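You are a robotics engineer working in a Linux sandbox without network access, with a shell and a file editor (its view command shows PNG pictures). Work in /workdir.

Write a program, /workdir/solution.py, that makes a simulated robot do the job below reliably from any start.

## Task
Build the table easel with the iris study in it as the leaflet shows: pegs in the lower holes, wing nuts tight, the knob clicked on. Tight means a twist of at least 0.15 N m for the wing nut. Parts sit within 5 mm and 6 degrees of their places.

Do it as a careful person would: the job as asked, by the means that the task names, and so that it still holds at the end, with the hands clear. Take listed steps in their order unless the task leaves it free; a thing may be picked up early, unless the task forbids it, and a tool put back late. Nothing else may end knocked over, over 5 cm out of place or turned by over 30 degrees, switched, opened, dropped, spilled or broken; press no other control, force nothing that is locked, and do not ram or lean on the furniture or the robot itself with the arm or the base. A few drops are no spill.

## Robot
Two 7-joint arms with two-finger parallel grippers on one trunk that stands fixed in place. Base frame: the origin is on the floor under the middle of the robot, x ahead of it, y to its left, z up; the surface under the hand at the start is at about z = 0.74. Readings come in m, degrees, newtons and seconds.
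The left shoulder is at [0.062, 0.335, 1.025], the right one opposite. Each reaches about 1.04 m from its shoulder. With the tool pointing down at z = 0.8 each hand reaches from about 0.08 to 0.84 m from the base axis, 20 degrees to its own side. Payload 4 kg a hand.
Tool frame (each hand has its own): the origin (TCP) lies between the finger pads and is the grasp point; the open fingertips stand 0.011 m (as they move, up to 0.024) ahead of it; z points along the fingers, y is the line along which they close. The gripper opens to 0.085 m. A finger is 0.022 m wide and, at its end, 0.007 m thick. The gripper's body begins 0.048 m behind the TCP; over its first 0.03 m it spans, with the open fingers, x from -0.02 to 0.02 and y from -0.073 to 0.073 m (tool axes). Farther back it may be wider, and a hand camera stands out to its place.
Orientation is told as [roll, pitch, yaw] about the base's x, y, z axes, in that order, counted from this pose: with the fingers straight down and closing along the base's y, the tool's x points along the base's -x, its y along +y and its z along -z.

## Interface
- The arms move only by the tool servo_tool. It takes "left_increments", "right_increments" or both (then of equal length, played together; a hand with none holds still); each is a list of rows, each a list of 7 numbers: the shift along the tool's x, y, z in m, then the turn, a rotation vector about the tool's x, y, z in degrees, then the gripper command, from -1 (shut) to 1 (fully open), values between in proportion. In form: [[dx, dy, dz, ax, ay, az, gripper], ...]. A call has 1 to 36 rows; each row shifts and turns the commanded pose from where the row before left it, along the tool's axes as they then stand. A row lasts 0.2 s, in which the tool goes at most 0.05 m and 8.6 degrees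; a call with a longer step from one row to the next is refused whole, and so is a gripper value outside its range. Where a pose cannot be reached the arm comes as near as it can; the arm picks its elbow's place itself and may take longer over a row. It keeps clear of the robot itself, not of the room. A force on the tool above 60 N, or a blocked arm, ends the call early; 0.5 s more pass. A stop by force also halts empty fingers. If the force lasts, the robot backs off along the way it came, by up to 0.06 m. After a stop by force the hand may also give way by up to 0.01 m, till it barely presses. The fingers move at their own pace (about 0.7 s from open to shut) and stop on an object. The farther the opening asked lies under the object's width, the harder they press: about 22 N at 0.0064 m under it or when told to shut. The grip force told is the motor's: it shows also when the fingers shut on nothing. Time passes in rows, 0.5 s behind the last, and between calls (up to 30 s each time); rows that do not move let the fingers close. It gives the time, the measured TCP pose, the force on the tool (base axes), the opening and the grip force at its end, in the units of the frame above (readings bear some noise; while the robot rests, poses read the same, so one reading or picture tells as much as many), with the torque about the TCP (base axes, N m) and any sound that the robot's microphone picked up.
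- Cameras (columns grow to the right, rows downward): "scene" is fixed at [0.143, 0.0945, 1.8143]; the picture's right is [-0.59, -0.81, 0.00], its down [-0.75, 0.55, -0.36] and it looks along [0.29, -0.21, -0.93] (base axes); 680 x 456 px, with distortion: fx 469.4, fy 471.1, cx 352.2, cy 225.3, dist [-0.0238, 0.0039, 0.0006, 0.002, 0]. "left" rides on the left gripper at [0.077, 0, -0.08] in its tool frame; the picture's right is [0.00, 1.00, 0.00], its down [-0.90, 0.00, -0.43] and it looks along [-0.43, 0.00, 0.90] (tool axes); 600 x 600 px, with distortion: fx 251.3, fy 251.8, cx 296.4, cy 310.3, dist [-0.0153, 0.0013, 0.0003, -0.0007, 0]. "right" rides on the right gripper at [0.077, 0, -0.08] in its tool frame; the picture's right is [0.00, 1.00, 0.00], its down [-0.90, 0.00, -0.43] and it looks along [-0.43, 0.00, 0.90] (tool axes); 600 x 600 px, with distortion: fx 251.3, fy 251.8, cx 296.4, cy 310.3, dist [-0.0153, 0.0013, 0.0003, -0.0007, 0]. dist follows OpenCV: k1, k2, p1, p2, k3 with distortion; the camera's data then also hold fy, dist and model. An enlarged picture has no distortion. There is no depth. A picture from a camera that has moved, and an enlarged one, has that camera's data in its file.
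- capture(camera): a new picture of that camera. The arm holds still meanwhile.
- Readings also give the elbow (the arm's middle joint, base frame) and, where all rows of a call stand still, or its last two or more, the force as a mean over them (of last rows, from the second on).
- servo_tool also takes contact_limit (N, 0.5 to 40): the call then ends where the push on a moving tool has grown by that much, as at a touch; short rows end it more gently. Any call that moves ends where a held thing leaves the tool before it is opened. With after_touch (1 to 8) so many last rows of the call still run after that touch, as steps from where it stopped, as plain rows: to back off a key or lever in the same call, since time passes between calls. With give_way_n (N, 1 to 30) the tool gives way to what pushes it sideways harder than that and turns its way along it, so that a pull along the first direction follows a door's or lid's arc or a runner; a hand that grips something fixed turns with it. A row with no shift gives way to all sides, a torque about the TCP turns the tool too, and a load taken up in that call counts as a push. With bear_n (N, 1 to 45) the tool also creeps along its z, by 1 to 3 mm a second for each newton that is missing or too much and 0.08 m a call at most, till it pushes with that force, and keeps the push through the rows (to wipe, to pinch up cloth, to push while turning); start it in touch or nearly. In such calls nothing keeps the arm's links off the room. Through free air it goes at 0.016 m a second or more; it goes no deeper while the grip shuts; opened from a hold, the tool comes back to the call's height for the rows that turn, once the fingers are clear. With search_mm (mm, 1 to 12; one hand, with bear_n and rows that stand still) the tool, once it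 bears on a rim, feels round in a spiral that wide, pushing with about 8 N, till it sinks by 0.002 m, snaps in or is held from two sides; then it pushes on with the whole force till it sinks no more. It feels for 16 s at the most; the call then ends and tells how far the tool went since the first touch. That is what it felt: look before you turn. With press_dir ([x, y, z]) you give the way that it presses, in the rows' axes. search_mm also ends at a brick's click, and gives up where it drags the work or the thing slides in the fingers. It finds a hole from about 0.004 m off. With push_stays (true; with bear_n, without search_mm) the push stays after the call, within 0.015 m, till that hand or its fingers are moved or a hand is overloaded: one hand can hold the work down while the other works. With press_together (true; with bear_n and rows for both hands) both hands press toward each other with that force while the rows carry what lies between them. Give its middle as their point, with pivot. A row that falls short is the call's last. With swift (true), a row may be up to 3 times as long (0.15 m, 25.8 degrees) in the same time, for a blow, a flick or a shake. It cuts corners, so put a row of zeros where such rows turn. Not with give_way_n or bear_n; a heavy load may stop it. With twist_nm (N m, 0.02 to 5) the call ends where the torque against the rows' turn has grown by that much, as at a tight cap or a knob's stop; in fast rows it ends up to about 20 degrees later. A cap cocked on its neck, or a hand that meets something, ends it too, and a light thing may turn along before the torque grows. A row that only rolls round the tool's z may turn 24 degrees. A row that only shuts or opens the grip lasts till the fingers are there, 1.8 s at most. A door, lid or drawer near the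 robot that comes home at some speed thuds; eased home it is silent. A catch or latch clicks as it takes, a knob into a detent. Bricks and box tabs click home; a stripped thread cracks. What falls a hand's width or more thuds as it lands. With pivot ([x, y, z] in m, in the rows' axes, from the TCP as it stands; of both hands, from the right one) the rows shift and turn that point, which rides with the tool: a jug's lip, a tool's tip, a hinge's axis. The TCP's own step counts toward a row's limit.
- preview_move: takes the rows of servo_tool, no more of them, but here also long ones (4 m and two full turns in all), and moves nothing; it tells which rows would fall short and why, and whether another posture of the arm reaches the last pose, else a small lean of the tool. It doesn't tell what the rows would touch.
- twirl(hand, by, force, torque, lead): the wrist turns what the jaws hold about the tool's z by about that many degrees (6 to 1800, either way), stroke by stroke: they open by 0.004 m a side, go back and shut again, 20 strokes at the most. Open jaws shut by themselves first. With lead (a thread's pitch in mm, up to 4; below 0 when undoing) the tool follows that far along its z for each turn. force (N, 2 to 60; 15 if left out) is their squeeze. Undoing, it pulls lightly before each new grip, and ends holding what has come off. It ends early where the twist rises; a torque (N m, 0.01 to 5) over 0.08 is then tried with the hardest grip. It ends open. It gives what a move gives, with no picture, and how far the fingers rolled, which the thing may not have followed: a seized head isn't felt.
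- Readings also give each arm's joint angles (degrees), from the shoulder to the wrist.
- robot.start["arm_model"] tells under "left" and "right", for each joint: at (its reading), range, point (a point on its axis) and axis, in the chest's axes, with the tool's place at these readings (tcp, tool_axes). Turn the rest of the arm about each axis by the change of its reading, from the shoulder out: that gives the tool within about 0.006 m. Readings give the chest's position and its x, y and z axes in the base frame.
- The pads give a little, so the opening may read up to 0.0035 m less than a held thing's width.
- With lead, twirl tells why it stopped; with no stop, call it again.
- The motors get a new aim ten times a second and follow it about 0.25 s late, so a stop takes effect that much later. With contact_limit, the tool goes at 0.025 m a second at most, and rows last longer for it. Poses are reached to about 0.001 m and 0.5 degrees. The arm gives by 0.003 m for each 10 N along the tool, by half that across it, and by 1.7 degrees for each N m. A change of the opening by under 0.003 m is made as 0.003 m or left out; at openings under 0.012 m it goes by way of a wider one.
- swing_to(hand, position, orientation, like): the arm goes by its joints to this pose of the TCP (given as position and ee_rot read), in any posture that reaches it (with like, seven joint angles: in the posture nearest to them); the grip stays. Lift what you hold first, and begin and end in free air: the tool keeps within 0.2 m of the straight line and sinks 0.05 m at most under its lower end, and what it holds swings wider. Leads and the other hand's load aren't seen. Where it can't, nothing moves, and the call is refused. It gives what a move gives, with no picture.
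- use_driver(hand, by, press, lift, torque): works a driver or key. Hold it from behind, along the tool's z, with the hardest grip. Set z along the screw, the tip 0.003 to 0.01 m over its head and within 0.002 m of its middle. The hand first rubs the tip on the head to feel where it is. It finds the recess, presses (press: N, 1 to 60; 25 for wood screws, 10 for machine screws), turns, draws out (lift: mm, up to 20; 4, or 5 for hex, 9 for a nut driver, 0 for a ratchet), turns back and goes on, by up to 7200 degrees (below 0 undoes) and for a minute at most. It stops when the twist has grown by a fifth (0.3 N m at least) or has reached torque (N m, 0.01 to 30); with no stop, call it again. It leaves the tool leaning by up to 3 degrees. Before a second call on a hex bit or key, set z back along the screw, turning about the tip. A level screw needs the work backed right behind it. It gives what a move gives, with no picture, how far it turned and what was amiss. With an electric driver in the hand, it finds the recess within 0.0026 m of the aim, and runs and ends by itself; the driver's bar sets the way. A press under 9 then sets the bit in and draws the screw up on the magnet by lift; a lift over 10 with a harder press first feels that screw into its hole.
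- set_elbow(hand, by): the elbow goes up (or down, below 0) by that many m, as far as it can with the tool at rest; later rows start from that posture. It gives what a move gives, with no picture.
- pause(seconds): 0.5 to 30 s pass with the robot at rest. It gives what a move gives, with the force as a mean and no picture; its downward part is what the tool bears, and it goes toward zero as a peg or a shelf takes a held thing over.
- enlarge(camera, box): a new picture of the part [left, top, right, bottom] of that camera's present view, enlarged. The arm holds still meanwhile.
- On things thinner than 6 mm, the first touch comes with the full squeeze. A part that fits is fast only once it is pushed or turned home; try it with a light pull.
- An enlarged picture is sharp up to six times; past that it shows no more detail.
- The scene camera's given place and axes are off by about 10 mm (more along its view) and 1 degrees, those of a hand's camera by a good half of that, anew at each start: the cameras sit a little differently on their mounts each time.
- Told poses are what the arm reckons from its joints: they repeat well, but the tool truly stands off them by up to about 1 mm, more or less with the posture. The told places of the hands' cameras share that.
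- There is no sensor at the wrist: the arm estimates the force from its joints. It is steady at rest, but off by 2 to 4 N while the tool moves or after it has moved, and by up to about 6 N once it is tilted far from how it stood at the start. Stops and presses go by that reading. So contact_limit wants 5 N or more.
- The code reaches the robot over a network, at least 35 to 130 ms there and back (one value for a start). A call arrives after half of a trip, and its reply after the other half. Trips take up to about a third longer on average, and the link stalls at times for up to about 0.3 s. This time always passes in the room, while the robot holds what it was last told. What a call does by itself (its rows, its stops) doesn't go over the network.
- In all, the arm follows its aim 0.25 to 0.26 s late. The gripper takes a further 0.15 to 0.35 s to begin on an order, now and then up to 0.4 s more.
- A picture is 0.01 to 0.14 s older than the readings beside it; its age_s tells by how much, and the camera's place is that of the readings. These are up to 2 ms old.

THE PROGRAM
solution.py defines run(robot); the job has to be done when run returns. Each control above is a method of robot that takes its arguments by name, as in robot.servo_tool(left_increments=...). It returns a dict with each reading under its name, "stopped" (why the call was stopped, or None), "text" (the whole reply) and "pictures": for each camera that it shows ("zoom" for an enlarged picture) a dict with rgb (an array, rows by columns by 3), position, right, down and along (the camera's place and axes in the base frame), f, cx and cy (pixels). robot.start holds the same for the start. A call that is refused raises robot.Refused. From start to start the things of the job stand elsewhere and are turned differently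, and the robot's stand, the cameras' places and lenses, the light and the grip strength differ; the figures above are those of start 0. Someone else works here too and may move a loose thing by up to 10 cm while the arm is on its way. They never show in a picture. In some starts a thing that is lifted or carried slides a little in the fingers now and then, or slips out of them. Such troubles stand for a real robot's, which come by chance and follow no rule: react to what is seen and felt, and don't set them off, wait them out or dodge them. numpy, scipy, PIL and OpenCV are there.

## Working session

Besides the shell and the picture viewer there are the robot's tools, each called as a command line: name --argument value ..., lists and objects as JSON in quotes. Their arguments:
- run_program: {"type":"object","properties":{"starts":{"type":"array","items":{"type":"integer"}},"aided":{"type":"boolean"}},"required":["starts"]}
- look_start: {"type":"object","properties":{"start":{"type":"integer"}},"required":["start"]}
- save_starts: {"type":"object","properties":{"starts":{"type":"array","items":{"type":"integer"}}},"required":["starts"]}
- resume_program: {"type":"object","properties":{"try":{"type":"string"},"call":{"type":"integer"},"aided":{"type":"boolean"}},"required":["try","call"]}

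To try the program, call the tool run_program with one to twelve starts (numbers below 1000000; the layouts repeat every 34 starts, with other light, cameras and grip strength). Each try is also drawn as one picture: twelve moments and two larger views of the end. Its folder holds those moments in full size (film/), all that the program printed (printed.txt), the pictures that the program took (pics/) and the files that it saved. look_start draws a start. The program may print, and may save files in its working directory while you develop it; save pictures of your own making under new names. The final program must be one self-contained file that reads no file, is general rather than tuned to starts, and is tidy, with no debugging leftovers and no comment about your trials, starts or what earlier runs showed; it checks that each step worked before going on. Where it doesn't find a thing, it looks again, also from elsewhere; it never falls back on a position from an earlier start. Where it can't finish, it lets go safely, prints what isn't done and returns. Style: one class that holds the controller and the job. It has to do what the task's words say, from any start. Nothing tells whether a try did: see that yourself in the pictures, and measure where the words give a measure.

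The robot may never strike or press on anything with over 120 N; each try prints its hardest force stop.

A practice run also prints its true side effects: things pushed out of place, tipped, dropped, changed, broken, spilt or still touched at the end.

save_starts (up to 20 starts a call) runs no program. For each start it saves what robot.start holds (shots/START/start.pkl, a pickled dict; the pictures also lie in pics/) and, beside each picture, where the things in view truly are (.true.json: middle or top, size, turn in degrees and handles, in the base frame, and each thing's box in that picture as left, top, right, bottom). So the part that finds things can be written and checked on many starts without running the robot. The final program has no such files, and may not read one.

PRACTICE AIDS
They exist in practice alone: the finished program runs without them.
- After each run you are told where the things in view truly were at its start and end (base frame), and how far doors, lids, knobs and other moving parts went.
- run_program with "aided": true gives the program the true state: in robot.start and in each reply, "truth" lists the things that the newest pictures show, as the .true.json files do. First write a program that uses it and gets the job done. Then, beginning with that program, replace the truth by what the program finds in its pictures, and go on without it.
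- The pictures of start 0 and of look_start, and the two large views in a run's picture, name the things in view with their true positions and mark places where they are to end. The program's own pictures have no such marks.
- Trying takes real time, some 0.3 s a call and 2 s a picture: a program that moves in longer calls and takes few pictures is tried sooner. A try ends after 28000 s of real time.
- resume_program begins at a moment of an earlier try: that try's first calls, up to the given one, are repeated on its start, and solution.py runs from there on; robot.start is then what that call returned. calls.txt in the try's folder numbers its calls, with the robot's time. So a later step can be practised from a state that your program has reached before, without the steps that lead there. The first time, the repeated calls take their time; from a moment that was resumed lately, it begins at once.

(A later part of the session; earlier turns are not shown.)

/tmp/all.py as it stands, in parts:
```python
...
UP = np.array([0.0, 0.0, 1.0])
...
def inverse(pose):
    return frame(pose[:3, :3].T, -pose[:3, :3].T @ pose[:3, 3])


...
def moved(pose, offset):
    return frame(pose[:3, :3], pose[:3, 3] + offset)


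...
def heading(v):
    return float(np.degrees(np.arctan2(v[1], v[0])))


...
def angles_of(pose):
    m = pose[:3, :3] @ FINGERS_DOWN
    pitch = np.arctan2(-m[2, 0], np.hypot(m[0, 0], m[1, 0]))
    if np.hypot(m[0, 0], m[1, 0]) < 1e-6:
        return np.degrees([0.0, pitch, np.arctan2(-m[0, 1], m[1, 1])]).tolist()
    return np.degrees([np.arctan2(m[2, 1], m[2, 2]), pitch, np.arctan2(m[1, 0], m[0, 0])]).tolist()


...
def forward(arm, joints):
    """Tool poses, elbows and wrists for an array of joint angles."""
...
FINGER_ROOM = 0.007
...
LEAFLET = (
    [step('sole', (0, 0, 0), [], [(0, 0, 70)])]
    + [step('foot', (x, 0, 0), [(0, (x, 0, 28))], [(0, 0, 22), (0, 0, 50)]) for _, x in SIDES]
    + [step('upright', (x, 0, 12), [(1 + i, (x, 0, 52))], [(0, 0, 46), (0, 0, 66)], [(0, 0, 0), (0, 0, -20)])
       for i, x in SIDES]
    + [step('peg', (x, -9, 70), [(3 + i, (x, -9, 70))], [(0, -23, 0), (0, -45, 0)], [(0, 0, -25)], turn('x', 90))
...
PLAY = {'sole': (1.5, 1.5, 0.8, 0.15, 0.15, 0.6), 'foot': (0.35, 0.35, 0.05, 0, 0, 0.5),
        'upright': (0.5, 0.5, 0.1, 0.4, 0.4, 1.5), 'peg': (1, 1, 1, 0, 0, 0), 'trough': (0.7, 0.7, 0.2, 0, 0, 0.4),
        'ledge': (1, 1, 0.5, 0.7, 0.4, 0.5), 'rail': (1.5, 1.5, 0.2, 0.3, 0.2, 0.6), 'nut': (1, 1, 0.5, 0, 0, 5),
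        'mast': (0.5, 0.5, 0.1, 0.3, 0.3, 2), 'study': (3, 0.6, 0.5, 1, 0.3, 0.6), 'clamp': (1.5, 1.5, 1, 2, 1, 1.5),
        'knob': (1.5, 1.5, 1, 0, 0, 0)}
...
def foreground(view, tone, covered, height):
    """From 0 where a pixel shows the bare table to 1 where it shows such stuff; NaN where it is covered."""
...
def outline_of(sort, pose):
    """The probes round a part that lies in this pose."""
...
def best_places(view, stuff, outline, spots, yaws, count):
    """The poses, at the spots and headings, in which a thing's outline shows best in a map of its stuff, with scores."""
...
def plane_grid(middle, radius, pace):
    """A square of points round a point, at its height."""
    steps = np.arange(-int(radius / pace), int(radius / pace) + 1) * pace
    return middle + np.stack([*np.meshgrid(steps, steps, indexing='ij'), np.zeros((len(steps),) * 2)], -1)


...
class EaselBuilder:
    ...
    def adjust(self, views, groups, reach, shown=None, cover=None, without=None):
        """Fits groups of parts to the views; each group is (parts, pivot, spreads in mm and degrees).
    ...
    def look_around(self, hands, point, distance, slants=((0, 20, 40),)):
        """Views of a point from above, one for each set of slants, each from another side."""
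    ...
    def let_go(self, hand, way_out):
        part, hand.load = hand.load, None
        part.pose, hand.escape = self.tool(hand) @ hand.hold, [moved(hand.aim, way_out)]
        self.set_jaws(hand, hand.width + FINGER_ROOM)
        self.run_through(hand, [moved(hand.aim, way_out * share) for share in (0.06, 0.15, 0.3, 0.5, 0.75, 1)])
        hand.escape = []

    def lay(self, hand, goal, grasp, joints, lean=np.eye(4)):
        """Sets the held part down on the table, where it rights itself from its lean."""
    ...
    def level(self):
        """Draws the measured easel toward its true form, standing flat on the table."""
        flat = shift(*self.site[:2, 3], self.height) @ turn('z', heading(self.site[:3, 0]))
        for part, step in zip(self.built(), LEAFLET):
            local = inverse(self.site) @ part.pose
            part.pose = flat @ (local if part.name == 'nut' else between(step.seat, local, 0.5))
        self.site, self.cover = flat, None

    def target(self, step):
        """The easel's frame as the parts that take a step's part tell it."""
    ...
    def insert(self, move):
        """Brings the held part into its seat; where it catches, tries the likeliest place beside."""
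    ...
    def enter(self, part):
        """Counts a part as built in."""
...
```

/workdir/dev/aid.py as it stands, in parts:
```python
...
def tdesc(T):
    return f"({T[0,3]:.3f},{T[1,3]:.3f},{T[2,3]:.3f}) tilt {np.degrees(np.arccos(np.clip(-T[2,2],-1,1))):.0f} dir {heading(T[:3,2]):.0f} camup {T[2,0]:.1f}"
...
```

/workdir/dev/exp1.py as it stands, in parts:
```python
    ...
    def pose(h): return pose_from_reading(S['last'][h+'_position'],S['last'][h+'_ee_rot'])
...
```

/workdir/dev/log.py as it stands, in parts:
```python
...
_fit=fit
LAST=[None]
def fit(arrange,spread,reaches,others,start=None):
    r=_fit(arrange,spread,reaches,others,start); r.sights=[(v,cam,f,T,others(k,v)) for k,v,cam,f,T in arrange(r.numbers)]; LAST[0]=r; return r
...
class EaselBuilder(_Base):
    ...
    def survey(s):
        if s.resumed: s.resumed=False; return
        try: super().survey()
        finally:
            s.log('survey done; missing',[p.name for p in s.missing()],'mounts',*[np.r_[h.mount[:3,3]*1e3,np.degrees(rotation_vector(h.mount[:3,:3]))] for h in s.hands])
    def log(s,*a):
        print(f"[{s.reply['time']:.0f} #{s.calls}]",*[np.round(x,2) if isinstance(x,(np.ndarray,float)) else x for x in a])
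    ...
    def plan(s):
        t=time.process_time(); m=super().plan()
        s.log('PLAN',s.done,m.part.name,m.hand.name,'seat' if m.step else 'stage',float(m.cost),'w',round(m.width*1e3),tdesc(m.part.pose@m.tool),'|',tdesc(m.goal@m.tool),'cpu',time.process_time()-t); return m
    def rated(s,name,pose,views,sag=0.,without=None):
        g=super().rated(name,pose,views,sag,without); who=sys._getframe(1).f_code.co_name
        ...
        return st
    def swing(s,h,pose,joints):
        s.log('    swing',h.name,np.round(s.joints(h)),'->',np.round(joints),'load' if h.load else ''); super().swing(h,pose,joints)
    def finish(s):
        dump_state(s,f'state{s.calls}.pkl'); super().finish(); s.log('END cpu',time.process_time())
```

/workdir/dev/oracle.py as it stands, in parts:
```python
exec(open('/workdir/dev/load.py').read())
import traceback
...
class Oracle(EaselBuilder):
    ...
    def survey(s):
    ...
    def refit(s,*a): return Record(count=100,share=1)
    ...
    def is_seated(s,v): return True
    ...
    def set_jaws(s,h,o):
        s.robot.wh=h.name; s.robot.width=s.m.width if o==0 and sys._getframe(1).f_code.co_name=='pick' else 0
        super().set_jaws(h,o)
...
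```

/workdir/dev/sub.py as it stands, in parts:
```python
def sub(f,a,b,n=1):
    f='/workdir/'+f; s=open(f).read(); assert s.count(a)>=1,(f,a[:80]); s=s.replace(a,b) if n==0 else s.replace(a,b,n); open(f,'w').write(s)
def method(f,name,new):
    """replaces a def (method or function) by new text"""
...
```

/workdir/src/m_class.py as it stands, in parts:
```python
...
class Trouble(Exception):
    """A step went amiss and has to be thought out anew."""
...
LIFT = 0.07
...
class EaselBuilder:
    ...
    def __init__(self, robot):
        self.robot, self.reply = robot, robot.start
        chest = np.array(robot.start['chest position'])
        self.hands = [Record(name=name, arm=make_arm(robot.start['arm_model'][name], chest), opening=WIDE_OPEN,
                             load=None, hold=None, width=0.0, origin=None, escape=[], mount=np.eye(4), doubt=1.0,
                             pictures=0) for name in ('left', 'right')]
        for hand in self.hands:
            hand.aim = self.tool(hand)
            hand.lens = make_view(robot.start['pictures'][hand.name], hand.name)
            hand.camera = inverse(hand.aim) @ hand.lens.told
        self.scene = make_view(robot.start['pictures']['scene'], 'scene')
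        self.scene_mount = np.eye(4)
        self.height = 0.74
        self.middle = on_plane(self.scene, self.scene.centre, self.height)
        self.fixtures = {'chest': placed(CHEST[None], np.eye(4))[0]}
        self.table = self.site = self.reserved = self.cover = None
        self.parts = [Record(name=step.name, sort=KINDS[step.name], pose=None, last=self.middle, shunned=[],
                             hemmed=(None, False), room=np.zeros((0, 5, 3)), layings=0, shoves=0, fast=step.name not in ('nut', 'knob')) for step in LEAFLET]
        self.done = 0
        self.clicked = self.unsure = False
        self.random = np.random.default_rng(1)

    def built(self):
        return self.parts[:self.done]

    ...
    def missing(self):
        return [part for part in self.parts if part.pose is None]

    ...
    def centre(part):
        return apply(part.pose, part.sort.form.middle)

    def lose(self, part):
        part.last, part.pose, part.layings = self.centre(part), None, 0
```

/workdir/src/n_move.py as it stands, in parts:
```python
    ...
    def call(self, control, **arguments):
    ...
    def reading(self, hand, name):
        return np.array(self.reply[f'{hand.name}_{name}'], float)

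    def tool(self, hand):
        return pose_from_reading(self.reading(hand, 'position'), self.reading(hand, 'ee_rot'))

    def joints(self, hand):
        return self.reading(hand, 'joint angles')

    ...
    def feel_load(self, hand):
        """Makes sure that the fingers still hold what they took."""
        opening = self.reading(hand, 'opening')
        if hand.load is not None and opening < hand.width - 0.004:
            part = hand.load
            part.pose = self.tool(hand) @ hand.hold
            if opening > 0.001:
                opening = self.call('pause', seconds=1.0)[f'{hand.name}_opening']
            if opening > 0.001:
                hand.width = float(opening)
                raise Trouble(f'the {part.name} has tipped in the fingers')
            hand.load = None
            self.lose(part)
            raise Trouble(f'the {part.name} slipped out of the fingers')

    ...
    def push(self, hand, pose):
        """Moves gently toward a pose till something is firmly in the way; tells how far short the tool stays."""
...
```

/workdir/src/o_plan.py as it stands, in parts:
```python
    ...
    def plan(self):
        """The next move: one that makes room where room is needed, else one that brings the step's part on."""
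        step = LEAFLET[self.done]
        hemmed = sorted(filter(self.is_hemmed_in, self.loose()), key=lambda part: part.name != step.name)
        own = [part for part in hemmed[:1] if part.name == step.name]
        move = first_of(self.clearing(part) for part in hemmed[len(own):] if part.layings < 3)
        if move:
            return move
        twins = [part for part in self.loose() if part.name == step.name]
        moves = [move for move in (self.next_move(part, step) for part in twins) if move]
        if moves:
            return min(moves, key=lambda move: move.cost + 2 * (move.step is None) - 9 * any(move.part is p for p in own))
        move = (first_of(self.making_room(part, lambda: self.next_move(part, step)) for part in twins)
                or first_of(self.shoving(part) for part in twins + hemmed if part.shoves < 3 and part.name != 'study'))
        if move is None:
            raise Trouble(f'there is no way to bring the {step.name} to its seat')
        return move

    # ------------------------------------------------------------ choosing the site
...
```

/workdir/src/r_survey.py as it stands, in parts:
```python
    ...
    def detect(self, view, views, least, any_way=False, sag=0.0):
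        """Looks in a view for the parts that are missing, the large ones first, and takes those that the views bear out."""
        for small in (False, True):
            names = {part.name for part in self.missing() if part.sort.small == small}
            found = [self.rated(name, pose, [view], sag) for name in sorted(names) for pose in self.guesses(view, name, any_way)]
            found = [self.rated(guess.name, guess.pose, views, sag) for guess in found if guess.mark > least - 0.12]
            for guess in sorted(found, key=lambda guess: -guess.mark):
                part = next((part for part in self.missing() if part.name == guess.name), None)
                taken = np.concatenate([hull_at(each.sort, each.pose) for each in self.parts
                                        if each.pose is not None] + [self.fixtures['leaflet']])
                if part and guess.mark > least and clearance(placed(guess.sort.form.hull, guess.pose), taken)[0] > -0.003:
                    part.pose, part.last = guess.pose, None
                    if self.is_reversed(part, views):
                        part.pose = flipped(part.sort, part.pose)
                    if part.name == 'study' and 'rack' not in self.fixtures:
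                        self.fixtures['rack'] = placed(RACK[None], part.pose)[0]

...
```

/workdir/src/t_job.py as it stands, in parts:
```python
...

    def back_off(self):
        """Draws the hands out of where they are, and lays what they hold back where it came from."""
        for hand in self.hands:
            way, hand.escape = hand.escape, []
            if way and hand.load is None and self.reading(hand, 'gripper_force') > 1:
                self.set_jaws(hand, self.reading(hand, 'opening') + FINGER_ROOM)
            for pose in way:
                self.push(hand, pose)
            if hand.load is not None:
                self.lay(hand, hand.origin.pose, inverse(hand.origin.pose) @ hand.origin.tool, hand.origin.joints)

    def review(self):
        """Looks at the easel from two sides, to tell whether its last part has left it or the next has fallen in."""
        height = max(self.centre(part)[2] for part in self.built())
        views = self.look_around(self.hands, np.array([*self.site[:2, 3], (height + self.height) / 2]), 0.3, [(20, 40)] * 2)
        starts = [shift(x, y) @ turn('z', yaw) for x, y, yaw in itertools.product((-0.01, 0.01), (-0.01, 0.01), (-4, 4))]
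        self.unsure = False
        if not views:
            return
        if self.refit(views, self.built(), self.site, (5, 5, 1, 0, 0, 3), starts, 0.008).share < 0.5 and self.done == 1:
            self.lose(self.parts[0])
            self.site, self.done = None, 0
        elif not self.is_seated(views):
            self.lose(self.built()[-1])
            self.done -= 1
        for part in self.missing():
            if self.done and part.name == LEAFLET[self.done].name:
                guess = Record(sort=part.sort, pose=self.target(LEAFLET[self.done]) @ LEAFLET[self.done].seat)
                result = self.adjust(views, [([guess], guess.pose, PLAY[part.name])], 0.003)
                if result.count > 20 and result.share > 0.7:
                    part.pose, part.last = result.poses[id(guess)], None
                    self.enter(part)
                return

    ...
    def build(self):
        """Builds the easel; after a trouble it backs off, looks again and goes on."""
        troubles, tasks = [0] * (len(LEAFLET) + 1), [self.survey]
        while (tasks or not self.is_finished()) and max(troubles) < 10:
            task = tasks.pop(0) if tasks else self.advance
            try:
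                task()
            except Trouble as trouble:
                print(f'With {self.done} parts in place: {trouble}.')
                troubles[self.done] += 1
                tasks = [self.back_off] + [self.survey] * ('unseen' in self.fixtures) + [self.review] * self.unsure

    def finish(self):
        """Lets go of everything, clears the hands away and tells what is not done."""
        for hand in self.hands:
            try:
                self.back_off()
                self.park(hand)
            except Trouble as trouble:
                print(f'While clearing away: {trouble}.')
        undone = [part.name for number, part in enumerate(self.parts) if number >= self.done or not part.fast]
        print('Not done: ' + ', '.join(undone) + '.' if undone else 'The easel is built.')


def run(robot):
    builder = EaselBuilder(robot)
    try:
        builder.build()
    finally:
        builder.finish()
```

```bash
cd /workdir && export OMP_NUM_THREADS=1; python3 - <<'EOF'
import sys; sys.path.insert(0,'/workdir/dev')
from sub import *
method('src/n_move.py','swing','''
    def swing(self, hand, pose, joints, splits=2):
        """Goes by the joints; a way that the robot finds too wide is split in halves."""
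        try:
            self.call('swing_to', hand=hand.name, position=pose[:3, 3].tolist(), orientation=angles_of(pose),
                      like=joints.tolist())
        except Trouble:
            if not splits:
                raise
            middle = (self.joints(hand) + joints) / 2
            self.swing(hand, forward(hand.arm, middle)[0], middle, splits - 1)
            self.swing(hand, pose, joints, splits - 1)
        hand.aim, hand.doubt = self.tool(hand), 3.0
        self.feel_load(hand)
''')
method('src/m_class.py','lose','''
    def lose(self, part):
        if part.pose is not None:
            part.last, part.pose, part.layings = self.centre(part), None, 0

    def disbelieve(self, part):
        """Takes a part for lost; whatever looks like it in the same place counts for less from now on."""
        self.mirages.append((part.name, self.centre(part)))
        self.lose(part)
''')
sub('src/m_class.py',"        self.done = 0\n","        self.done, self.mirages = 0, []\n")
sub('src/r_survey.py',"""            for guess in sorted(found, key=lambda guess: -guess.mark):
""","""            for guess, (name, place) in itertools.product(found, self.mirages):
                guess.mark -= 0.1 * (guess.name == name and np.linalg.norm(self.centre(guess) - place) < 0.008)
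            for guess in sorted(found, key=lambda guess: -guess.mark):
""")
sub('src/r_survey.py',"""        for part in self.missing():
            part.last = None
""","""        self.mirages = []
        for part in self.missing():
            part.last = None
""")
sub('src/r_survey.py',"""            self.lose(part)
            raise Trouble(f'the {part.name} is not where it was')""","""            self.disbelieve(part)
            raise Trouble(f'the {part.name} is not where it was')""")
sub('src/o_plan.py',"""        if move is None:
            raise Trouble(f'there is no way""","""        if move is None:
            for part in twins:
                self.disbelieve(part)
            raise Trouble(f'there is no way""")
method('src/t_job.py','back_off','''
    def back_off(self):
        """Draws the hands out of where they are, and lays what they hold back where it came from."""
        for hand in self.hands:
            way, hand.escape = hand.escape, []
            if way and hand.load is None and self.reading(hand, 'gripper_force') > 1:
                self.set_jaws(hand, self.reading(hand, 'opening') + FINGER_ROOM)
            if not all(self.push(hand, pose) < 0.012 for pose in way) and hand.load is not None:
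                part = hand.load
                self.let_go(hand, -LIFT * hand.aim[:3, 2])
                self.lose(part)
            if hand.load is not None:
                self.lay(hand, hand.origin.pose, inverse(hand.origin.pose) @ hand.origin.tool, hand.origin.joints)
''')
method('src/t_job.py','review','''
    def relocate(self, views):
        """Finds the easel in the views, wherever near its site it has been shoved; tells how well it shows."""
        spots = plane_grid(self.site[:3, 3], 0.12, 0.003).reshape(-1, 3)
        yaws, starts = heading(self.site[:3, 0]) + np.arange(-36, 37, 1.5), []
        for view, (part, step) in itertools.product(views, zip(self.built()[:3], LEAFLET)):
            stuff = foreground(view, part.sort.tone, (), self.height)
            places = best_places(view, stuff, outline_of(part.sort, step.seat), spots, yaws, 2)
            starts += [inverse(self.site) @ place for place, _ in places]
        self.level()
        return self.refit(views, self.built(), self.site, (4, 4, 1, 0, 0, 3), starts, 0.006).share

    def review(self):
        """Looks at the easel from two sides, to tell whether its last part has left it or the next has fallen in."""
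        height = max(self.centre(part)[2] for part in self.built())
        views = self.look_around(self.hands, np.array([*self.site[:2, 3], (height + self.height) / 2]), 0.3, [(20, 40)] * 2)
        self.unsure = False
        if not views:
            return
        if self.relocate(views) < 0.5 and self.done == 1:
            self.lose(self.parts[0])
            self.site, self.done = None, 0
        elif self.done > 1 and not self.is_seated(views):
            self.lose(self.built()[-1])
            self.done -= 1
        elif self.done < len(LEAFLET):
            step = LEAFLET[self.done]
            for part in [part for part in self.missing() if part.name == step.name][:1]:
                guess = Record(sort=part.sort, pose=self.target(step) @ step.seat)
                result = self.adjust(views, [([guess], guess.pose, PLAY[part.name])], 0.003)
                if result.count > 20 and result.share > 0.7:
                    part.pose, part.last = result.poses[id(guess)], None
                    self.enter(part)
''')
sub('src/t_job.py',"            except Trouble as trouble:\n                print(f'With","            except Exception as trouble:\n                print(f'With")
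method('src/t_job.py','finish','''
    def finish(self):
        """Lets go of everything, clears the hands away and tells what is not done."""
        for hand, task in itertools.product(self.hands, (lambda _: self.back_off(), self.set_down, self.park)):
            try:
                task(hand)
            except Exception as trouble:
                print(f'While clearing away: {trouble}.')
        undone = [part.name for number, part in enumerate(self.parts) if number >= self.done or not part.fast]
        print('Not done: ' + ', '.join(undone) + '.' if undone else 'The easel is built.')
''')
sub('src/t_job.py',"""    def relocate(self""",'''    def set_down(self, hand):
        """Lowers what a hand still holds till it touches, and lets go of it there."""
        if hand.load is not None:
            self.push(hand, moved(hand.aim, (self.height - hand.aim[2, 3]) * UP))
            self.let_go(hand, LIFT * UP)

    def relocate(self''')
sub('src/t_job.py',"""    try:
        builder.build()
    finally:
        builder.finish()
""","""    builder.build()
    builder.finish()
""")
sub('dev/log.py',"""    def swing(s,h,pose,joints):
        s.log('    swing',h.name,np.round(s.joints(h)),'->',np.round(joints),'load' if h.load else ''); super().swing(h,pose,joints)""",
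"""    def swing(s,h,pose,joints,splits=2):
        s.log('    swing',splits,h.name,np.round(s.joints(h)),'->',np.round(joints),'load' if h.load else ''); super().swing(h,pose,joints,splits)
    def tb(s,f,*a):
        try: return f(*a)
        except Trouble: raise
        except Exception: traceback.print_exc(file=sys.stdout); raise
    def review(s): s.log('REVIEW'); s.tb(super().review)
    def back_off(s): s.tb(super().back_off)""")
sub('dev/log.py',"""t=time.process_time(); m=super().plan()
""","""t=time.process_time(); m=super().plan()
        if m.tool is None: s.log('PLAN shove',m.part.name,m.hand.name,float(m.cost),tdesc(m.way[1]),tdesc(m.way[2])); return m
""")
sub('dev/log.py',"try: super().survey()","try: s.tb(super().survey)")
sub('dev/log.py',"s.log('END cpu',time.process_time())","s.log('END cpu',time.process_time(),'wall',time.time()-T0,'MB',__import__('resource').getrusage(0).ru_maxrss//1024)")
sub('dev/log.py',"LAST=[None]\n","LAST=[None]; T0=time.time()\n")
EOF
python3 dev/oracle.py 3 | cut -c1-100; ./build.sh dev/aid.py dev/log.py
```

```text
The easel is built.
== 3 site [0.51 0.03] -60 t=800 calls=401 swings=12 short=0 cpu=21 foot>:r1.1 clamp>:r0.5 sole:r0.9 
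2703 solution.py
```

run_program --starts '[3,8,6,11]' --aided true

```text
start 3: the program ran to its end; ended at 1022 s after 616 calls; force stops 0; side effects: none; picture: runs/041_start3/film.png
truly, at the start (base frame, m): weighted easel sole middle [0.62, 0.009, 0.754], turned -45.0 degrees; easel foot middle [0.474, 0.099, 0.766], turned -46.0 degrees; easel upright middle [0.473, 0.171, 0.749], turned -45.0 degrees; ledge peg middle [0.512, -0.106, 0.747], turned -30.0 degrees; easel foot middle [0.725, -0.106, 0.766], turned -45.0 degrees; easel upright middle [0.792, -0.154, 0.749], turned -45.0 degrees; ledge peg middle [0.552, -0.143, 0.747], turned -10.0 degrees; picture ledge middle [0.927, -0.237, 0.748], turned -71.0 degrees; top rail middle [0.696, -0.307, 0.746], turned 104.0 degrees; easel mast middle [0.415, 0.191, 0.752], turned -142.0 degrees; iris study middle [0.625, 0.108, 0.819], turned -59.0 degrees; picture clamp middle [0.572, -0.061, 0.749], turned -12.0 degrees; brush trough middle [0.366, 0.221, 0.748], turned 45.0 degrees; wing nut middle [0.387, -0.028, 0.746], turned 91.0 degrees; wing nut middle [0.736, 0.032, 0.746], turned -103.0 degrees; mast knob middle [0.291, 0.081, 0.748], turned -103.0 degrees
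truly, at the end (base frame, m): weighted easel sole middle [0.501, 0.019, 0.754], turned -69.0 degrees; easel foot middle [0.473, 0.082, 0.766], turned -69.0 degrees; easel upright middle [0.477, 0.084, 0.853], turned -70.0 degrees; ledge peg middle [0.465, 0.079, 0.809], turned -64.0 degrees; easel foot middle [0.522, -0.049, 0.766], turned -69.0 degrees; easel upright middle [0.527, -0.047, 0.853], turned -69.0 degrees; ledge peg middle [0.515, -0.051, 0.809], turned -67.0 degrees; picture ledge middle [0.492, 0.015, 0.824], turned -69.0 degrees; top rail middle [0.502, 0.019, 0.936], turned 111.0 degrees; easel mast middle [0.415, 0.191, 0.752], turned -142.0 degrees; iris study middle [0.625, 0.108, 0.819], turned -59.0 degrees; picture clamp middle [0.62, -0.1, 0.749], turned -40.0 degrees; brush trough middle [0.44, -0.005, 0.768], turned 111.0 degrees; wing nut middle [0.477, 0.084, 0.951], turned -98.0 degrees; wing nut middle [0.527, -0.047, 0.957], turned -141.0 degrees; mast knob middle [0.291, 0.081, 0.748], turned -103.0 degrees
h'] F [-3.3  0.5  0.8] stopped in row 4 (right hand): the force on the tool changed by as muc [] []
[874 #534]   LOSE nut feel_load
With 11 parts in place: the nut slipped out of the fingers.
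[879 #537] REVIEW
[888 #542]   easel 1597 0.74 [ 1.98  1.09 -0.48  5.38]
[888 #542]   seated True nut [60.    0.75] [-0.27 -0.01 -5.88] [ -0.01  -0.04 -29.66] true [ 1.03 -1.79  1.54]
[888 #543]   detect right 0.72 [] cpu 0.5
[900 #545]   detect scene 0.72 [] cpu 0.39
[908 #549]   detect right 0.72 [] cpu 0.37
[908 #549]   detect right 0.66 [] cpu 0.48
[912 #551]   detect scene 0.66 [] cpu 0.35
[912 #552]   detect scene 0.66 [] cpu 0.34
[912 #553]   detect scene 0.66 [] cpu 0.29
[912 #554]   detect scene 0.66 [] cpu 0.3
[912 #555]   detect scene 0.66 [] cpu 0.33
[912 #556]   detect scene 0.66 [] cpu 0.24
[912 #557]   detect scene 0.66 [] cpu 0.14
[912 #558]   detect scene 0.66 [] cpu 0.1
[918 #560]   detect right 0.66 [] cpu 0.53
[922 #562]   detect right 0.66 [] cpu 0.35
[926 #563]     swing 2 left [ -72.   40. -110.   90.   39.  103.   82.] -> [ 12.  56. -20.  35.  16.  90.  66.] 
[932 #566]   detect left 0.66 [] cpu 0.14
[932 #566]     swing 2 left [ 12.  56. -20.  36.  17.  90.  66.] -> [-80.  13. -80.  90.  13.  88. 115.] 
[941 #569]   detect right 0.66 [] cpu 0.38
[947 #572]   detect left 0.66 [] cpu 0.19
[950 #574]   detect left 0.66 [] cpu 0.1
[958 #577]   detect right 0.66 [] cpu 0.21
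[960 #579]   detect right 0.66 [] cpu 0.07
With 11 parts in place: the nut is not to be found.
[960 #580]   detect right 0.72 [] cpu 0.1
[964 #582]   detect scene 0.72 [] cpu 0.36
[972 #586]   detect right 0.72 [] cpu 0.27
[972 #586]   detect right 0.66 [] cpu 0.31
[977 #588]   detect scene 0.66 [] cpu 0.33
[977 #589]   detect scene 0.66 [] cpu 0.27
[977 #590]   detect scene 0.66 [] cpu 0.28
[977 #591]   detect scene 0.66 [] cpu 0.23
[977 #592]   detect scene 0.66 [] cpu 0.33
[977 #593]   detect scene 0.66 [] cpu 0.32
[977 #594]   detect scene 0.66 [] cpu 0.13
[977 #595]   detect scene 0.66 [] cpu 0.09
[983 #597]   detect right 0.66 [] cpu 0.55
[990 #600]   detect left 0.66 [] cpu 0.13
[997 #603]   detect right 0.66 [] cpu 0.39
[999 #605]   detect right 0.66 [] cpu 0.1
[1003 #607]   detect right 0.66 [] cpu 0.44
[1010 #610]   detect left 0.66 [] cpu 0.19
[1015 #613]   detect right 0.66 [] cpu 0.21
[1017 #615]   detect right 0.66 [] cpu 0.07
With 11 parts in place: the nut is not to be found.
Not done: nut, mast, study, clamp, knob.
[1022 #616] END cpu 107.71 wall 1336.81 MB 577

start 8: the program ran to its end; ended at 1143 s after 684 calls; force stops 0; side effects: none; picture: runs/041_start8/film.png
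truly, at the start (base frame, m): weighted easel sole middle [0.711, 0.06, 0.754], turned -44.0 degrees; easel foot middle [0.628, 0.179, 0.766], turned -49.0 degrees; easel upright middle [0.526, 0.157, 0.749], turned -49.0 degrees; ledge peg middle [0.569, -0.062, 0.747], turned -33.0 degrees; easel foot middle [0.891, -0.021, 0.766], turned -45.0 degrees; easel upright middle [0.859, 0.007, 0.749], turned -47.0 degrees; ledge peg middle [0.709, -0.107, 0.747], turned -67.0 degrees; picture ledge middle [1.022, -0.202, 0.748], turned -60.0 degrees; top rail middle [0.784, -0.229, 0.746], turned 130.0 degrees; easel mast middle [0.513, 0.206, 0.752], turned -135.0 degrees; iris study middle [0.753, 0.126, 0.819], turned -49.0 degrees; picture clamp middle [0.482, 0.016, 0.749], turned 117.0 degrees; brush trough middle [0.51, 0.275, 0.748], turned 49.0 degrees; wing nut middle [0.422, 0.056, 0.746], turned 89.0 degrees; wing nut middle [0.632, -0.006, 0.746], turned 154.0 degrees; mast knob middle [0.623, -0.113, 0.748], turned 73.0 degrees
truly, at the end (base frame, m): weighted easel sole middle [0.563, 0.098, 0.754], turned -136.0 degrees; easel foot middle [0.61, 0.149, 0.766], turned -136.0 degrees; easel foot middle [0.509, 0.053, 0.766], turned -137.0 degrees; easel upright middle [0.512, 0.049, 0.852], turned 44.0 degrees; picture ledge middle [0.556, 0.106, 0.824], turned -136.0 degrees; top rail middle [0.564, 0.098, 0.936], turned -136.0 degrees; easel mast middle [0.513, 0.206, 0.752], turned -135.0 degrees; iris study middle [0.753, 0.126, 0.819], turned -49.0 degrees; picture clamp middle [0.699, -0.039, 0.749], turned 140.0 degrees; brush trough middle [0.518, 0.146, 0.768], turned 44.0 degrees; wing nut middle [0.545, -0.114, 0.746], turned 162.0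 degrees; wing nut middle [0.636, -0.002, 0.746], turned 160.0 degrees; mast knob middle [0.623, -0.113, 0.748], turned 73.0 degrees
ut does not go into its seat.
[1084 #659]   hold True 210 0.6 slid [ 0.63 -0.16 -1.55] [  0.23 -13.23   0.05] true [-1.35 -1.79  0.06]
[1090 #664]   look nut mark 0.91 True share 0.9 moved [3.86 1.74] 7.07 true [-1.05 -1.52 -0.5 ]
[1090 #664]   look nut mark 0.74 True share 0.65 moved [4.11 1.63] 9.34 true [-0.98 -1.57 -0.5 ]
[1090 #664]   look nut mark 0.58 True share 0.44 moved [4.06 1.73] 12.74 true [-0.47 -1.93 -0.5 ]
[1090 #664] REVIEW
[1094 #667]     swing 2 left [38. 29. -4. 70. 23. 80. 75.] -> [-80.  13. -80.  90.  13.  88. 115.] 
[1104 #670]   easel 1252 0.62 [-0.    0.54  0.31  5.6 ]
[1104 #670]   seated True rail [442.     0.54] [-0.64  0.04  0.07] [ 0.1  -0.04  0.2 ] true [-0.08 -1.41 -0.46]
[1104 #670] PLAN 10 nut left seat 5.49 w 33 (0.548,-0.118,0.764) tilt 0 dir -127 camup 0.0 | (0.618,0.165,0.962) tilt 90 dir -103 camup 1.0 cpu 0.37
[1116 #673]   look nut mark 0.93 True share 0.93 moved [ 0.13 -0.2 ] 0.02 true [-1.18 -1.33 -0.5 ]
[1116 #673]   look nut mark 0.73 True share 0.65 moved [ 0.36 -0.28] 1.69 true [-1.17 -1.36 -0.5 ]
[1116 #673]   look nut mark 0.61 True share 0.5 moved [ 0.34 -0.28] 5.7 true [-0.61 -1.66 -0.5 ]
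[1116 #674]   verify scene (nut 0.00), (nut 0.00), (mast 0.93), study 0.83, clamp 0.90, (knob 0.00)
[1122 #677]     OFF ['advance', 'advance', 'pick', 'set_jaws'] 9.59 1.03 F [2.6 0.  7.4] [ 28.6  69.4 -41.6  50.6  41.4  70.6  54. ] time: 1122.3
[1125 #678]     OFF ['advance', 'advance', 'pick', 'set_jaws'] 11.29 1.03 F [ 0.   0.4 -0.6] [ 28.6  69.3 -41.6  50.5  41.3  70.8  54.1] time: 1124.6
[1125 #678]   LOSE nut pick
With 10 parts in place: the nut did not come between the fingers.
[1126 #679]     OFF ['<genexpr>', 'push', 'push', 'go'] 10.8 1.05 F [ 0.4  0.4 -1.6] [ 28.9  69.  -41.8  48.8  39.9  74.2  54.7] time: 1126.3
[1126 #679]   push <genexpr> left 10.8 F [ 0.4  0.4 -1.6]
[1129 #681]   detect left 0.72 [('nut', [0.546, -0.113, 0.746])] cpu 0.71
[1129 #681] PLAN 10 nut left seat 6.44 w 34 (0.639,0.002,0.766) tilt 15 dir -107 camup -0.3 | (0.595,0.143,0.960) tilt 75 dir 14 camup 1.0 cpu 0.2
[1136 #683]   look nut mark 0.62 True share 0.41 moved [-1.09 -0.14] 5.24 true [-1.32 -0.51 -0.5 ]
[1136 #683]   look nut mark 0.94 True share 0.9 moved [-0.91 -0.2 ] 1.59 true [-0.97 -0.65 -0.5 ]
[1136 #683]   look nut mark 0.43 True share 0.43 moved [-1.14 -0.14] 5.9 true [-1.36 -0.47 -0.5 ]
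With 10 parts in place: the nut has rolled.
Not done: nut, nut, mast, study, clamp, knob.
[1143 #684] END cpu 104.33 wall 1422.34 MB 593

start 6: the program ran to its end; ended at 1890 s after 1202 calls; force stops 0; side effects: none; picture: runs/041_start6/film.png
truly, at the start (base frame, m): weighted easel sole middle [0.62, -0.07, 0.754], turned -46.0 degrees; easel foot middle [0.653, -0.013, 0.766], turned 45.0 degrees; easel upright middle [0.491, 0.032, 0.749], turned -40.0 degrees; ledge peg middle [0.58, -0.143, 0.747], turned -78.0 degrees; easel foot middle [0.714, -0.199, 0.766], turned -40.0 degrees; easel upright middle [0.845, -0.199, 0.749], turned -19.0 degrees; ledge peg middle [0.594, -0.285, 0.747], turned -9.0 degrees; picture ledge middle [0.969, -0.282, 0.748], turned -161.0 degrees; top rail middle [0.741, -0.365, 0.746], turned 3.0 degrees; easel mast middle [0.452, 0.088, 0.752], turned -138.0 degrees; iris study middle [0.708, 0.058, 0.819], turned -14.0 degrees; picture clamp middle [0.482, -0.062, 0.749], turned 135.0 degrees; brush trough middle [0.432, 0.133, 0.748], turned 46.0 degrees; wing nut middle [0.85, -0.071, 0.746], turned -169.0 degrees; wing nut middle [0.797, -0.097, 0.746], turned 89.0 degrees; mast knob middle [0.519, -0.253, 0.748], turned -20.0 degrees
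truly, at the end (base frame, m): weighted easel sole middle [0.619, -0.072, 0.754], turned -48.0 degrees; easel foot middle [0.568, -0.024, 0.766], turned -48.0 degrees; easel upright middle [0.572, -0.021, 0.853], turned -49.0 degrees; easel foot middle [0.662, -0.127, 0.766], turned -49.0 degrees; easel upright middle [0.666, -0.124, 0.853], turned -50.0 degrees; ledge peg middle [0.553, -0.038, 0.806], turned -37.0 degrees; picture ledge middle [0.611, -0.08, 0.823], turned -48.0 degrees; top rail middle [0.619, -0.072, 0.936], turned -47.0 degrees; easel mast middle [0.619, -0.072, 0.877], turned -47.0 degrees; iris study middle [0.601, -0.084, 0.894], turned -48.0 degrees; picture clamp middle [0.611, -0.08, 0.971], turned -47.0 degrees; brush trough middle [0.57, -0.116, 0.768], turned 132.0 degrees; wing nut middle [0.572, -0.021, 0.951], turned -69.0 degrees; wing nut middle [0.666, -0.124, 0.951], turned 159.0 degrees; mast knob middle [0.619, -0.072, 1.004], turned 108.0 degrees
o_tool ['push', 'push'] F [ 0.3 -1.1  3.2] stopped in row 2 (right hand): the force on the tool changed by as muc [] []
[1859 #1175]   push drive left 5.29 F [ 0.3 -1.1  3.2]
[1859 #1177]   meas drive off [-1.37 -0.81  7.02] [-0.07 -0.23 -0.43] part [56.    0.75] mates [29.    0.59] F [-0.1 -1.5  0.3]
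[1864 #1180]     call servo_tool ['push', 'push'] F [-0.8 -0.9  1.1] stopped in row 3 (right hand): the force on the tool changed by as muc [] []
[1864 #1181]     OFF ['drive', 'push', 'push', 'go'] 4.51 0.47 F [-0.4 -1.1  5.8] [ 20.1  45.2 -23.   45.8  23.1  90.3  94.8] time: 1864.5
[1864 #1181]   push drive left 4.51 F [-0.4 -1.1  5.8]
[1864 #1182]   meas drive off [-0.31 -0.01  2.22] [ 0.55 -0.01 -1.08] part [53.    0.81] mates [25.   0.8] F [-0.4 -1.1  5.8]
[1867 #1183]     OFF ['advance', 'seat', 'let_go', 'set_jaws'] 5.02 0.41 F [-0.7 -0.5 -0.7] [ 20.2  45.2 -23.   45.7  23.1  90.5  94.8] time: 1866.9
[1869 #1184]     OFF ['advance', 'seat', 'let_go', 'run_through'] 5.65 0.5 F [-0.5 -0.5  1.9] [ 24.1  46.1 -22.3  31.8  23.2 103.1  96.7] time: 1868.7
[1869 #1185]   seated True knob [49.    0.88] [ 0.08 -0.02  2.76] [ 0.51  0.29 -0.93] true [ 0.3   0.28 -2.21]
[1870 #1187]   above knob [60.    0.87] 258.57 [ 0.11  0.09 -0.19  0.26] true [ 0.08  0.57 -1.75]
[1878 #1193]     OFF ['advance', 'advance', 'click_on', 'run_through'] 3.87 0.29 F [-1.  -2.4  8. ] [ 17.5  47.4 -23.4  38.9  17.3  95.7  88. ] time: 1877.6
[1879 #1194]     OFF ['advance', 'advance', 'click_on', 'run_through'] 5.37 0.36 F [-0.9 -2.4  9.2] [ 17.5  47.3 -23.4  39.   17.3  95.6  88. ] time: 1878.7
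[1880 #1195]     OFF ['advance', 'advance', 'click_on', 'run_through'] 6.79 0.45 F [-1.  -2.5 11.6] [ 17.5  47.3 -23.4  39.1  17.3  95.4  88. ] time: 1879.9
[1881 #1196]     OFF ['advance', 'advance', 'click_on', 'run_through'] 8.23 0.54 F [-1.1 -2.2 12.9] [ 17.4  47.2 -23.4  39.3  17.3  95.2  88. ] time: 1881.0
[1882 #1197]     OFF ['advance', 'advance', 'click_on', 'run_through'] 9.55 0.73 F [-1.  -2.2 15.2] [ 17.3  47.1 -23.4  39.5  17.2  95.   88. ] time: 1882.2
[1883 #1198]     call servo_tool ['advance', 'click_on', 'run_through'] F [-0.4 -2.5 15.7] None ['heard: snap'] []
[1883 #1198]     OFF ['advance', 'advance', 'click_on', 'run_through'] 9.98 0.77 F [-0.4 -2.5 15.7] [ 17.4  47.1 -23.4  39.7  17.3  94.7  87.8] time: 1883.3
[1886 #1201]   above knob [60.    0.88] 257.93 [ 0.09  0.26 -0.64  0.08] true [-0.46  0.31 -2.39]
The easel is built.
[1890 #1202] END cpu 188.2 wall 3304.45 MB 598

start 11: the program ran to its end; ended at 1354 s after 761 calls; force stops 0; side effects: none; picture: runs/041_start11/film.png
truly, at the start (base frame, m): weighted easel sole middle [0.698, 0.013, 0.754], turned -38.0 degrees; easel foot middle [0.564, 0.106, 0.766], turned -39.0 degrees; easel upright middle [0.605, 0.221, 0.749], turned -44.0 degrees; ledge peg middle [0.505, 0.128, 0.747], turned -59.0 degrees; easel foot middle [0.701, -0.108, 0.766], turned 46.0 degrees; easel upright middle [0.855, -0.168, 0.749], turned -46.0 degrees; ledge peg middle [0.638, -0.125, 0.747], turned -77.0 degrees; picture ledge middle [0.952, -0.222, 0.748], turned 29.0 degrees; top rail middle [0.739, -0.247, 0.746], turned -51.0 degrees; easel mast middle [0.512, 0.202, 0.752], turned -134.0 degrees; iris study middle [0.701, 0.185, 0.819], turned -42.0 degrees; picture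 clamp middle [0.431, 0.038, 0.749], turned -139.0 degrees; brush trough middle [0.447, 0.215, 0.748], turned 44.0 degrees; wing nut middle [0.562, -0.071, 0.746], turned -104.0 degrees; wing nut middle [0.784, 0.173, 0.746], turned 72.0 degrees; mast knob middle [0.554, 0.018, 0.748], turned 170.0 degrees
truly, at the end (base frame, m): weighted easel sole middle [0.632, -0.031, 0.754], turned -60.0 degrees; easel foot middle [0.593, 0.028, 0.766], turned -61.0 degrees; easel upright middle [0.597, 0.03, 0.852], turned -62.0 degrees; easel foot middle [0.663, -0.093, 0.766], turned -60.0 degrees; easel upright middle [0.667, -0.091, 0.852], turned -60.0 degrees; picture ledge middle [0.623, -0.036, 0.824], turned -60.0 degrees; top rail middle [0.632, -0.03, 0.936], turned -59.0 degrees; easel mast middle [0.512, 0.202, 0.752], turned -134.0 degrees; iris study middle [0.701, 0.185, 0.819], turned -42.0 degrees; picture clamp middle [0.431, 0.038, 0.749], turned -139.0 degrees; brush trough middle [0.575, -0.063, 0.768], turned 120.0 degrees; wing nut middle [0.597, 0.03, 0.951], turned -89.0 degrees; wing nut middle [0.784, 0.173, 0.746], turned 72.0 degrees; mast knob middle [0.479, 0.001, 0.748], turned -173.0 degrees
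]   detect scene 0.66 [] cpu 0.07
[1257 #703]   detect scene 0.66 [] cpu 0.12
[1263 #705]   detect left 0.66 [] cpu 0.76
[1266 #707]   detect left 0.66 [] cpu 0.26
[1273 #710]   detect right 0.66 [] cpu 0.1
[1277 #712]   detect right 0.66 [] cpu 0.3
[1279 #714]   detect right 0.66 [] cpu 0.32
[1283 #716]   detect right 0.66 [] cpu 0.14
[1286 #718]   detect right 0.66 [] cpu 0.07
[1288 #720]   detect right 0.66 [] cpu 0.13
With 11 parts in place: the nut is not to be found.
[1288 #721]   detect right 0.72 [] cpu 0.13
[1292 #723]   detect scene 0.72 [('nut', [0.785, 0.174, 0.746])] cpu 0.46
[1292 #723]   LOSE nut disbelieve
With 11 parts in place: there is no way to bring the nut to its seat.
[1292 #724]   detect scene 0.72 [('nut', [0.785, 0.174, 0.746])] cpu 0.43
[1292 #724]   LOSE nut disbelieve
With 11 parts in place: there is no way to bring the nut to its seat.
[1292 #725]   detect scene 0.72 [] cpu 0.46
[1297 #727]     swing 2 left [-17.  51. -40.  61.  20.  60.  76.] -> [ 14.  39.  21.  65. -30.  67.  11.] 
[1303 #730]   detect left 0.72 [] cpu 0.71
[1303 #730]   detect left 0.72 [] cpu 0.48
[1303 #730]     swing 2 left [ 12.  41.  18.  71. -30.  57.  14.] -> [-80.  13. -80.  90.  13.  88. 115.] 
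[1310 #732]   detect scene 0.66 [] cpu 0.49
[1310 #733]   detect scene 0.66 [] cpu 0.56
[1310 #734]   detect scene 0.66 [] cpu 0.54
[1310 #735]   detect scene 0.66 [] cpu 0.25
[1310 #736]   detect scene 0.66 [] cpu 0.27
[1310 #737]   detect scene 0.66 [] cpu 0.19
[1310 #738]   detect scene 0.66 [] cpu 0.06
[1310 #739]   detect scene 0.66 [] cpu 0.11
[1318 #741]   detect right 0.66 [] cpu 0.59
[1326 #744]   detect left 0.66 [] cpu 0.21
[1326 #744]     swing 2 left [-18.  44. -47.  71.  32.  78.  63.] -> [  4.  53. -19.  55. -10.  39.  86.] 
[1330 #747]   detect left 0.66 [] cpu 0.07
[1330 #747]     swing 2 left [  2.  58. -22.  60.  -9.  31.  88.] -> [-80.  13. -80.  90.  13.  88. 115.] 
[1338 #750]   detect right 0.66 [] cpu 0.27
[1341 #752]   detect right 0.66 [] cpu 0.31
[1345 #754]   detect right 0.66 [] cpu 0.19
[1348 #756]   detect right 0.66 [] cpu 0.07
[1350 #758]   detect right 0.66 [] cpu 0.14
With 11 parts in place: the nut is not to be found.
[1350 #759]   detect right 0.72 [] cpu 0.14
[1354 #761]   detect scene 0.72 [('nut', [0.784, 0.174, 0.746])] cpu 0.48
[1354 #761]   LOSE nut disbelieve
With 11 parts in place: there is no way to bring the nut to its seat.
Not done: nut, mast, study, clamp, knob.
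[1354 #761] END cpu 193.28 wall 1717.75 MB 618
```

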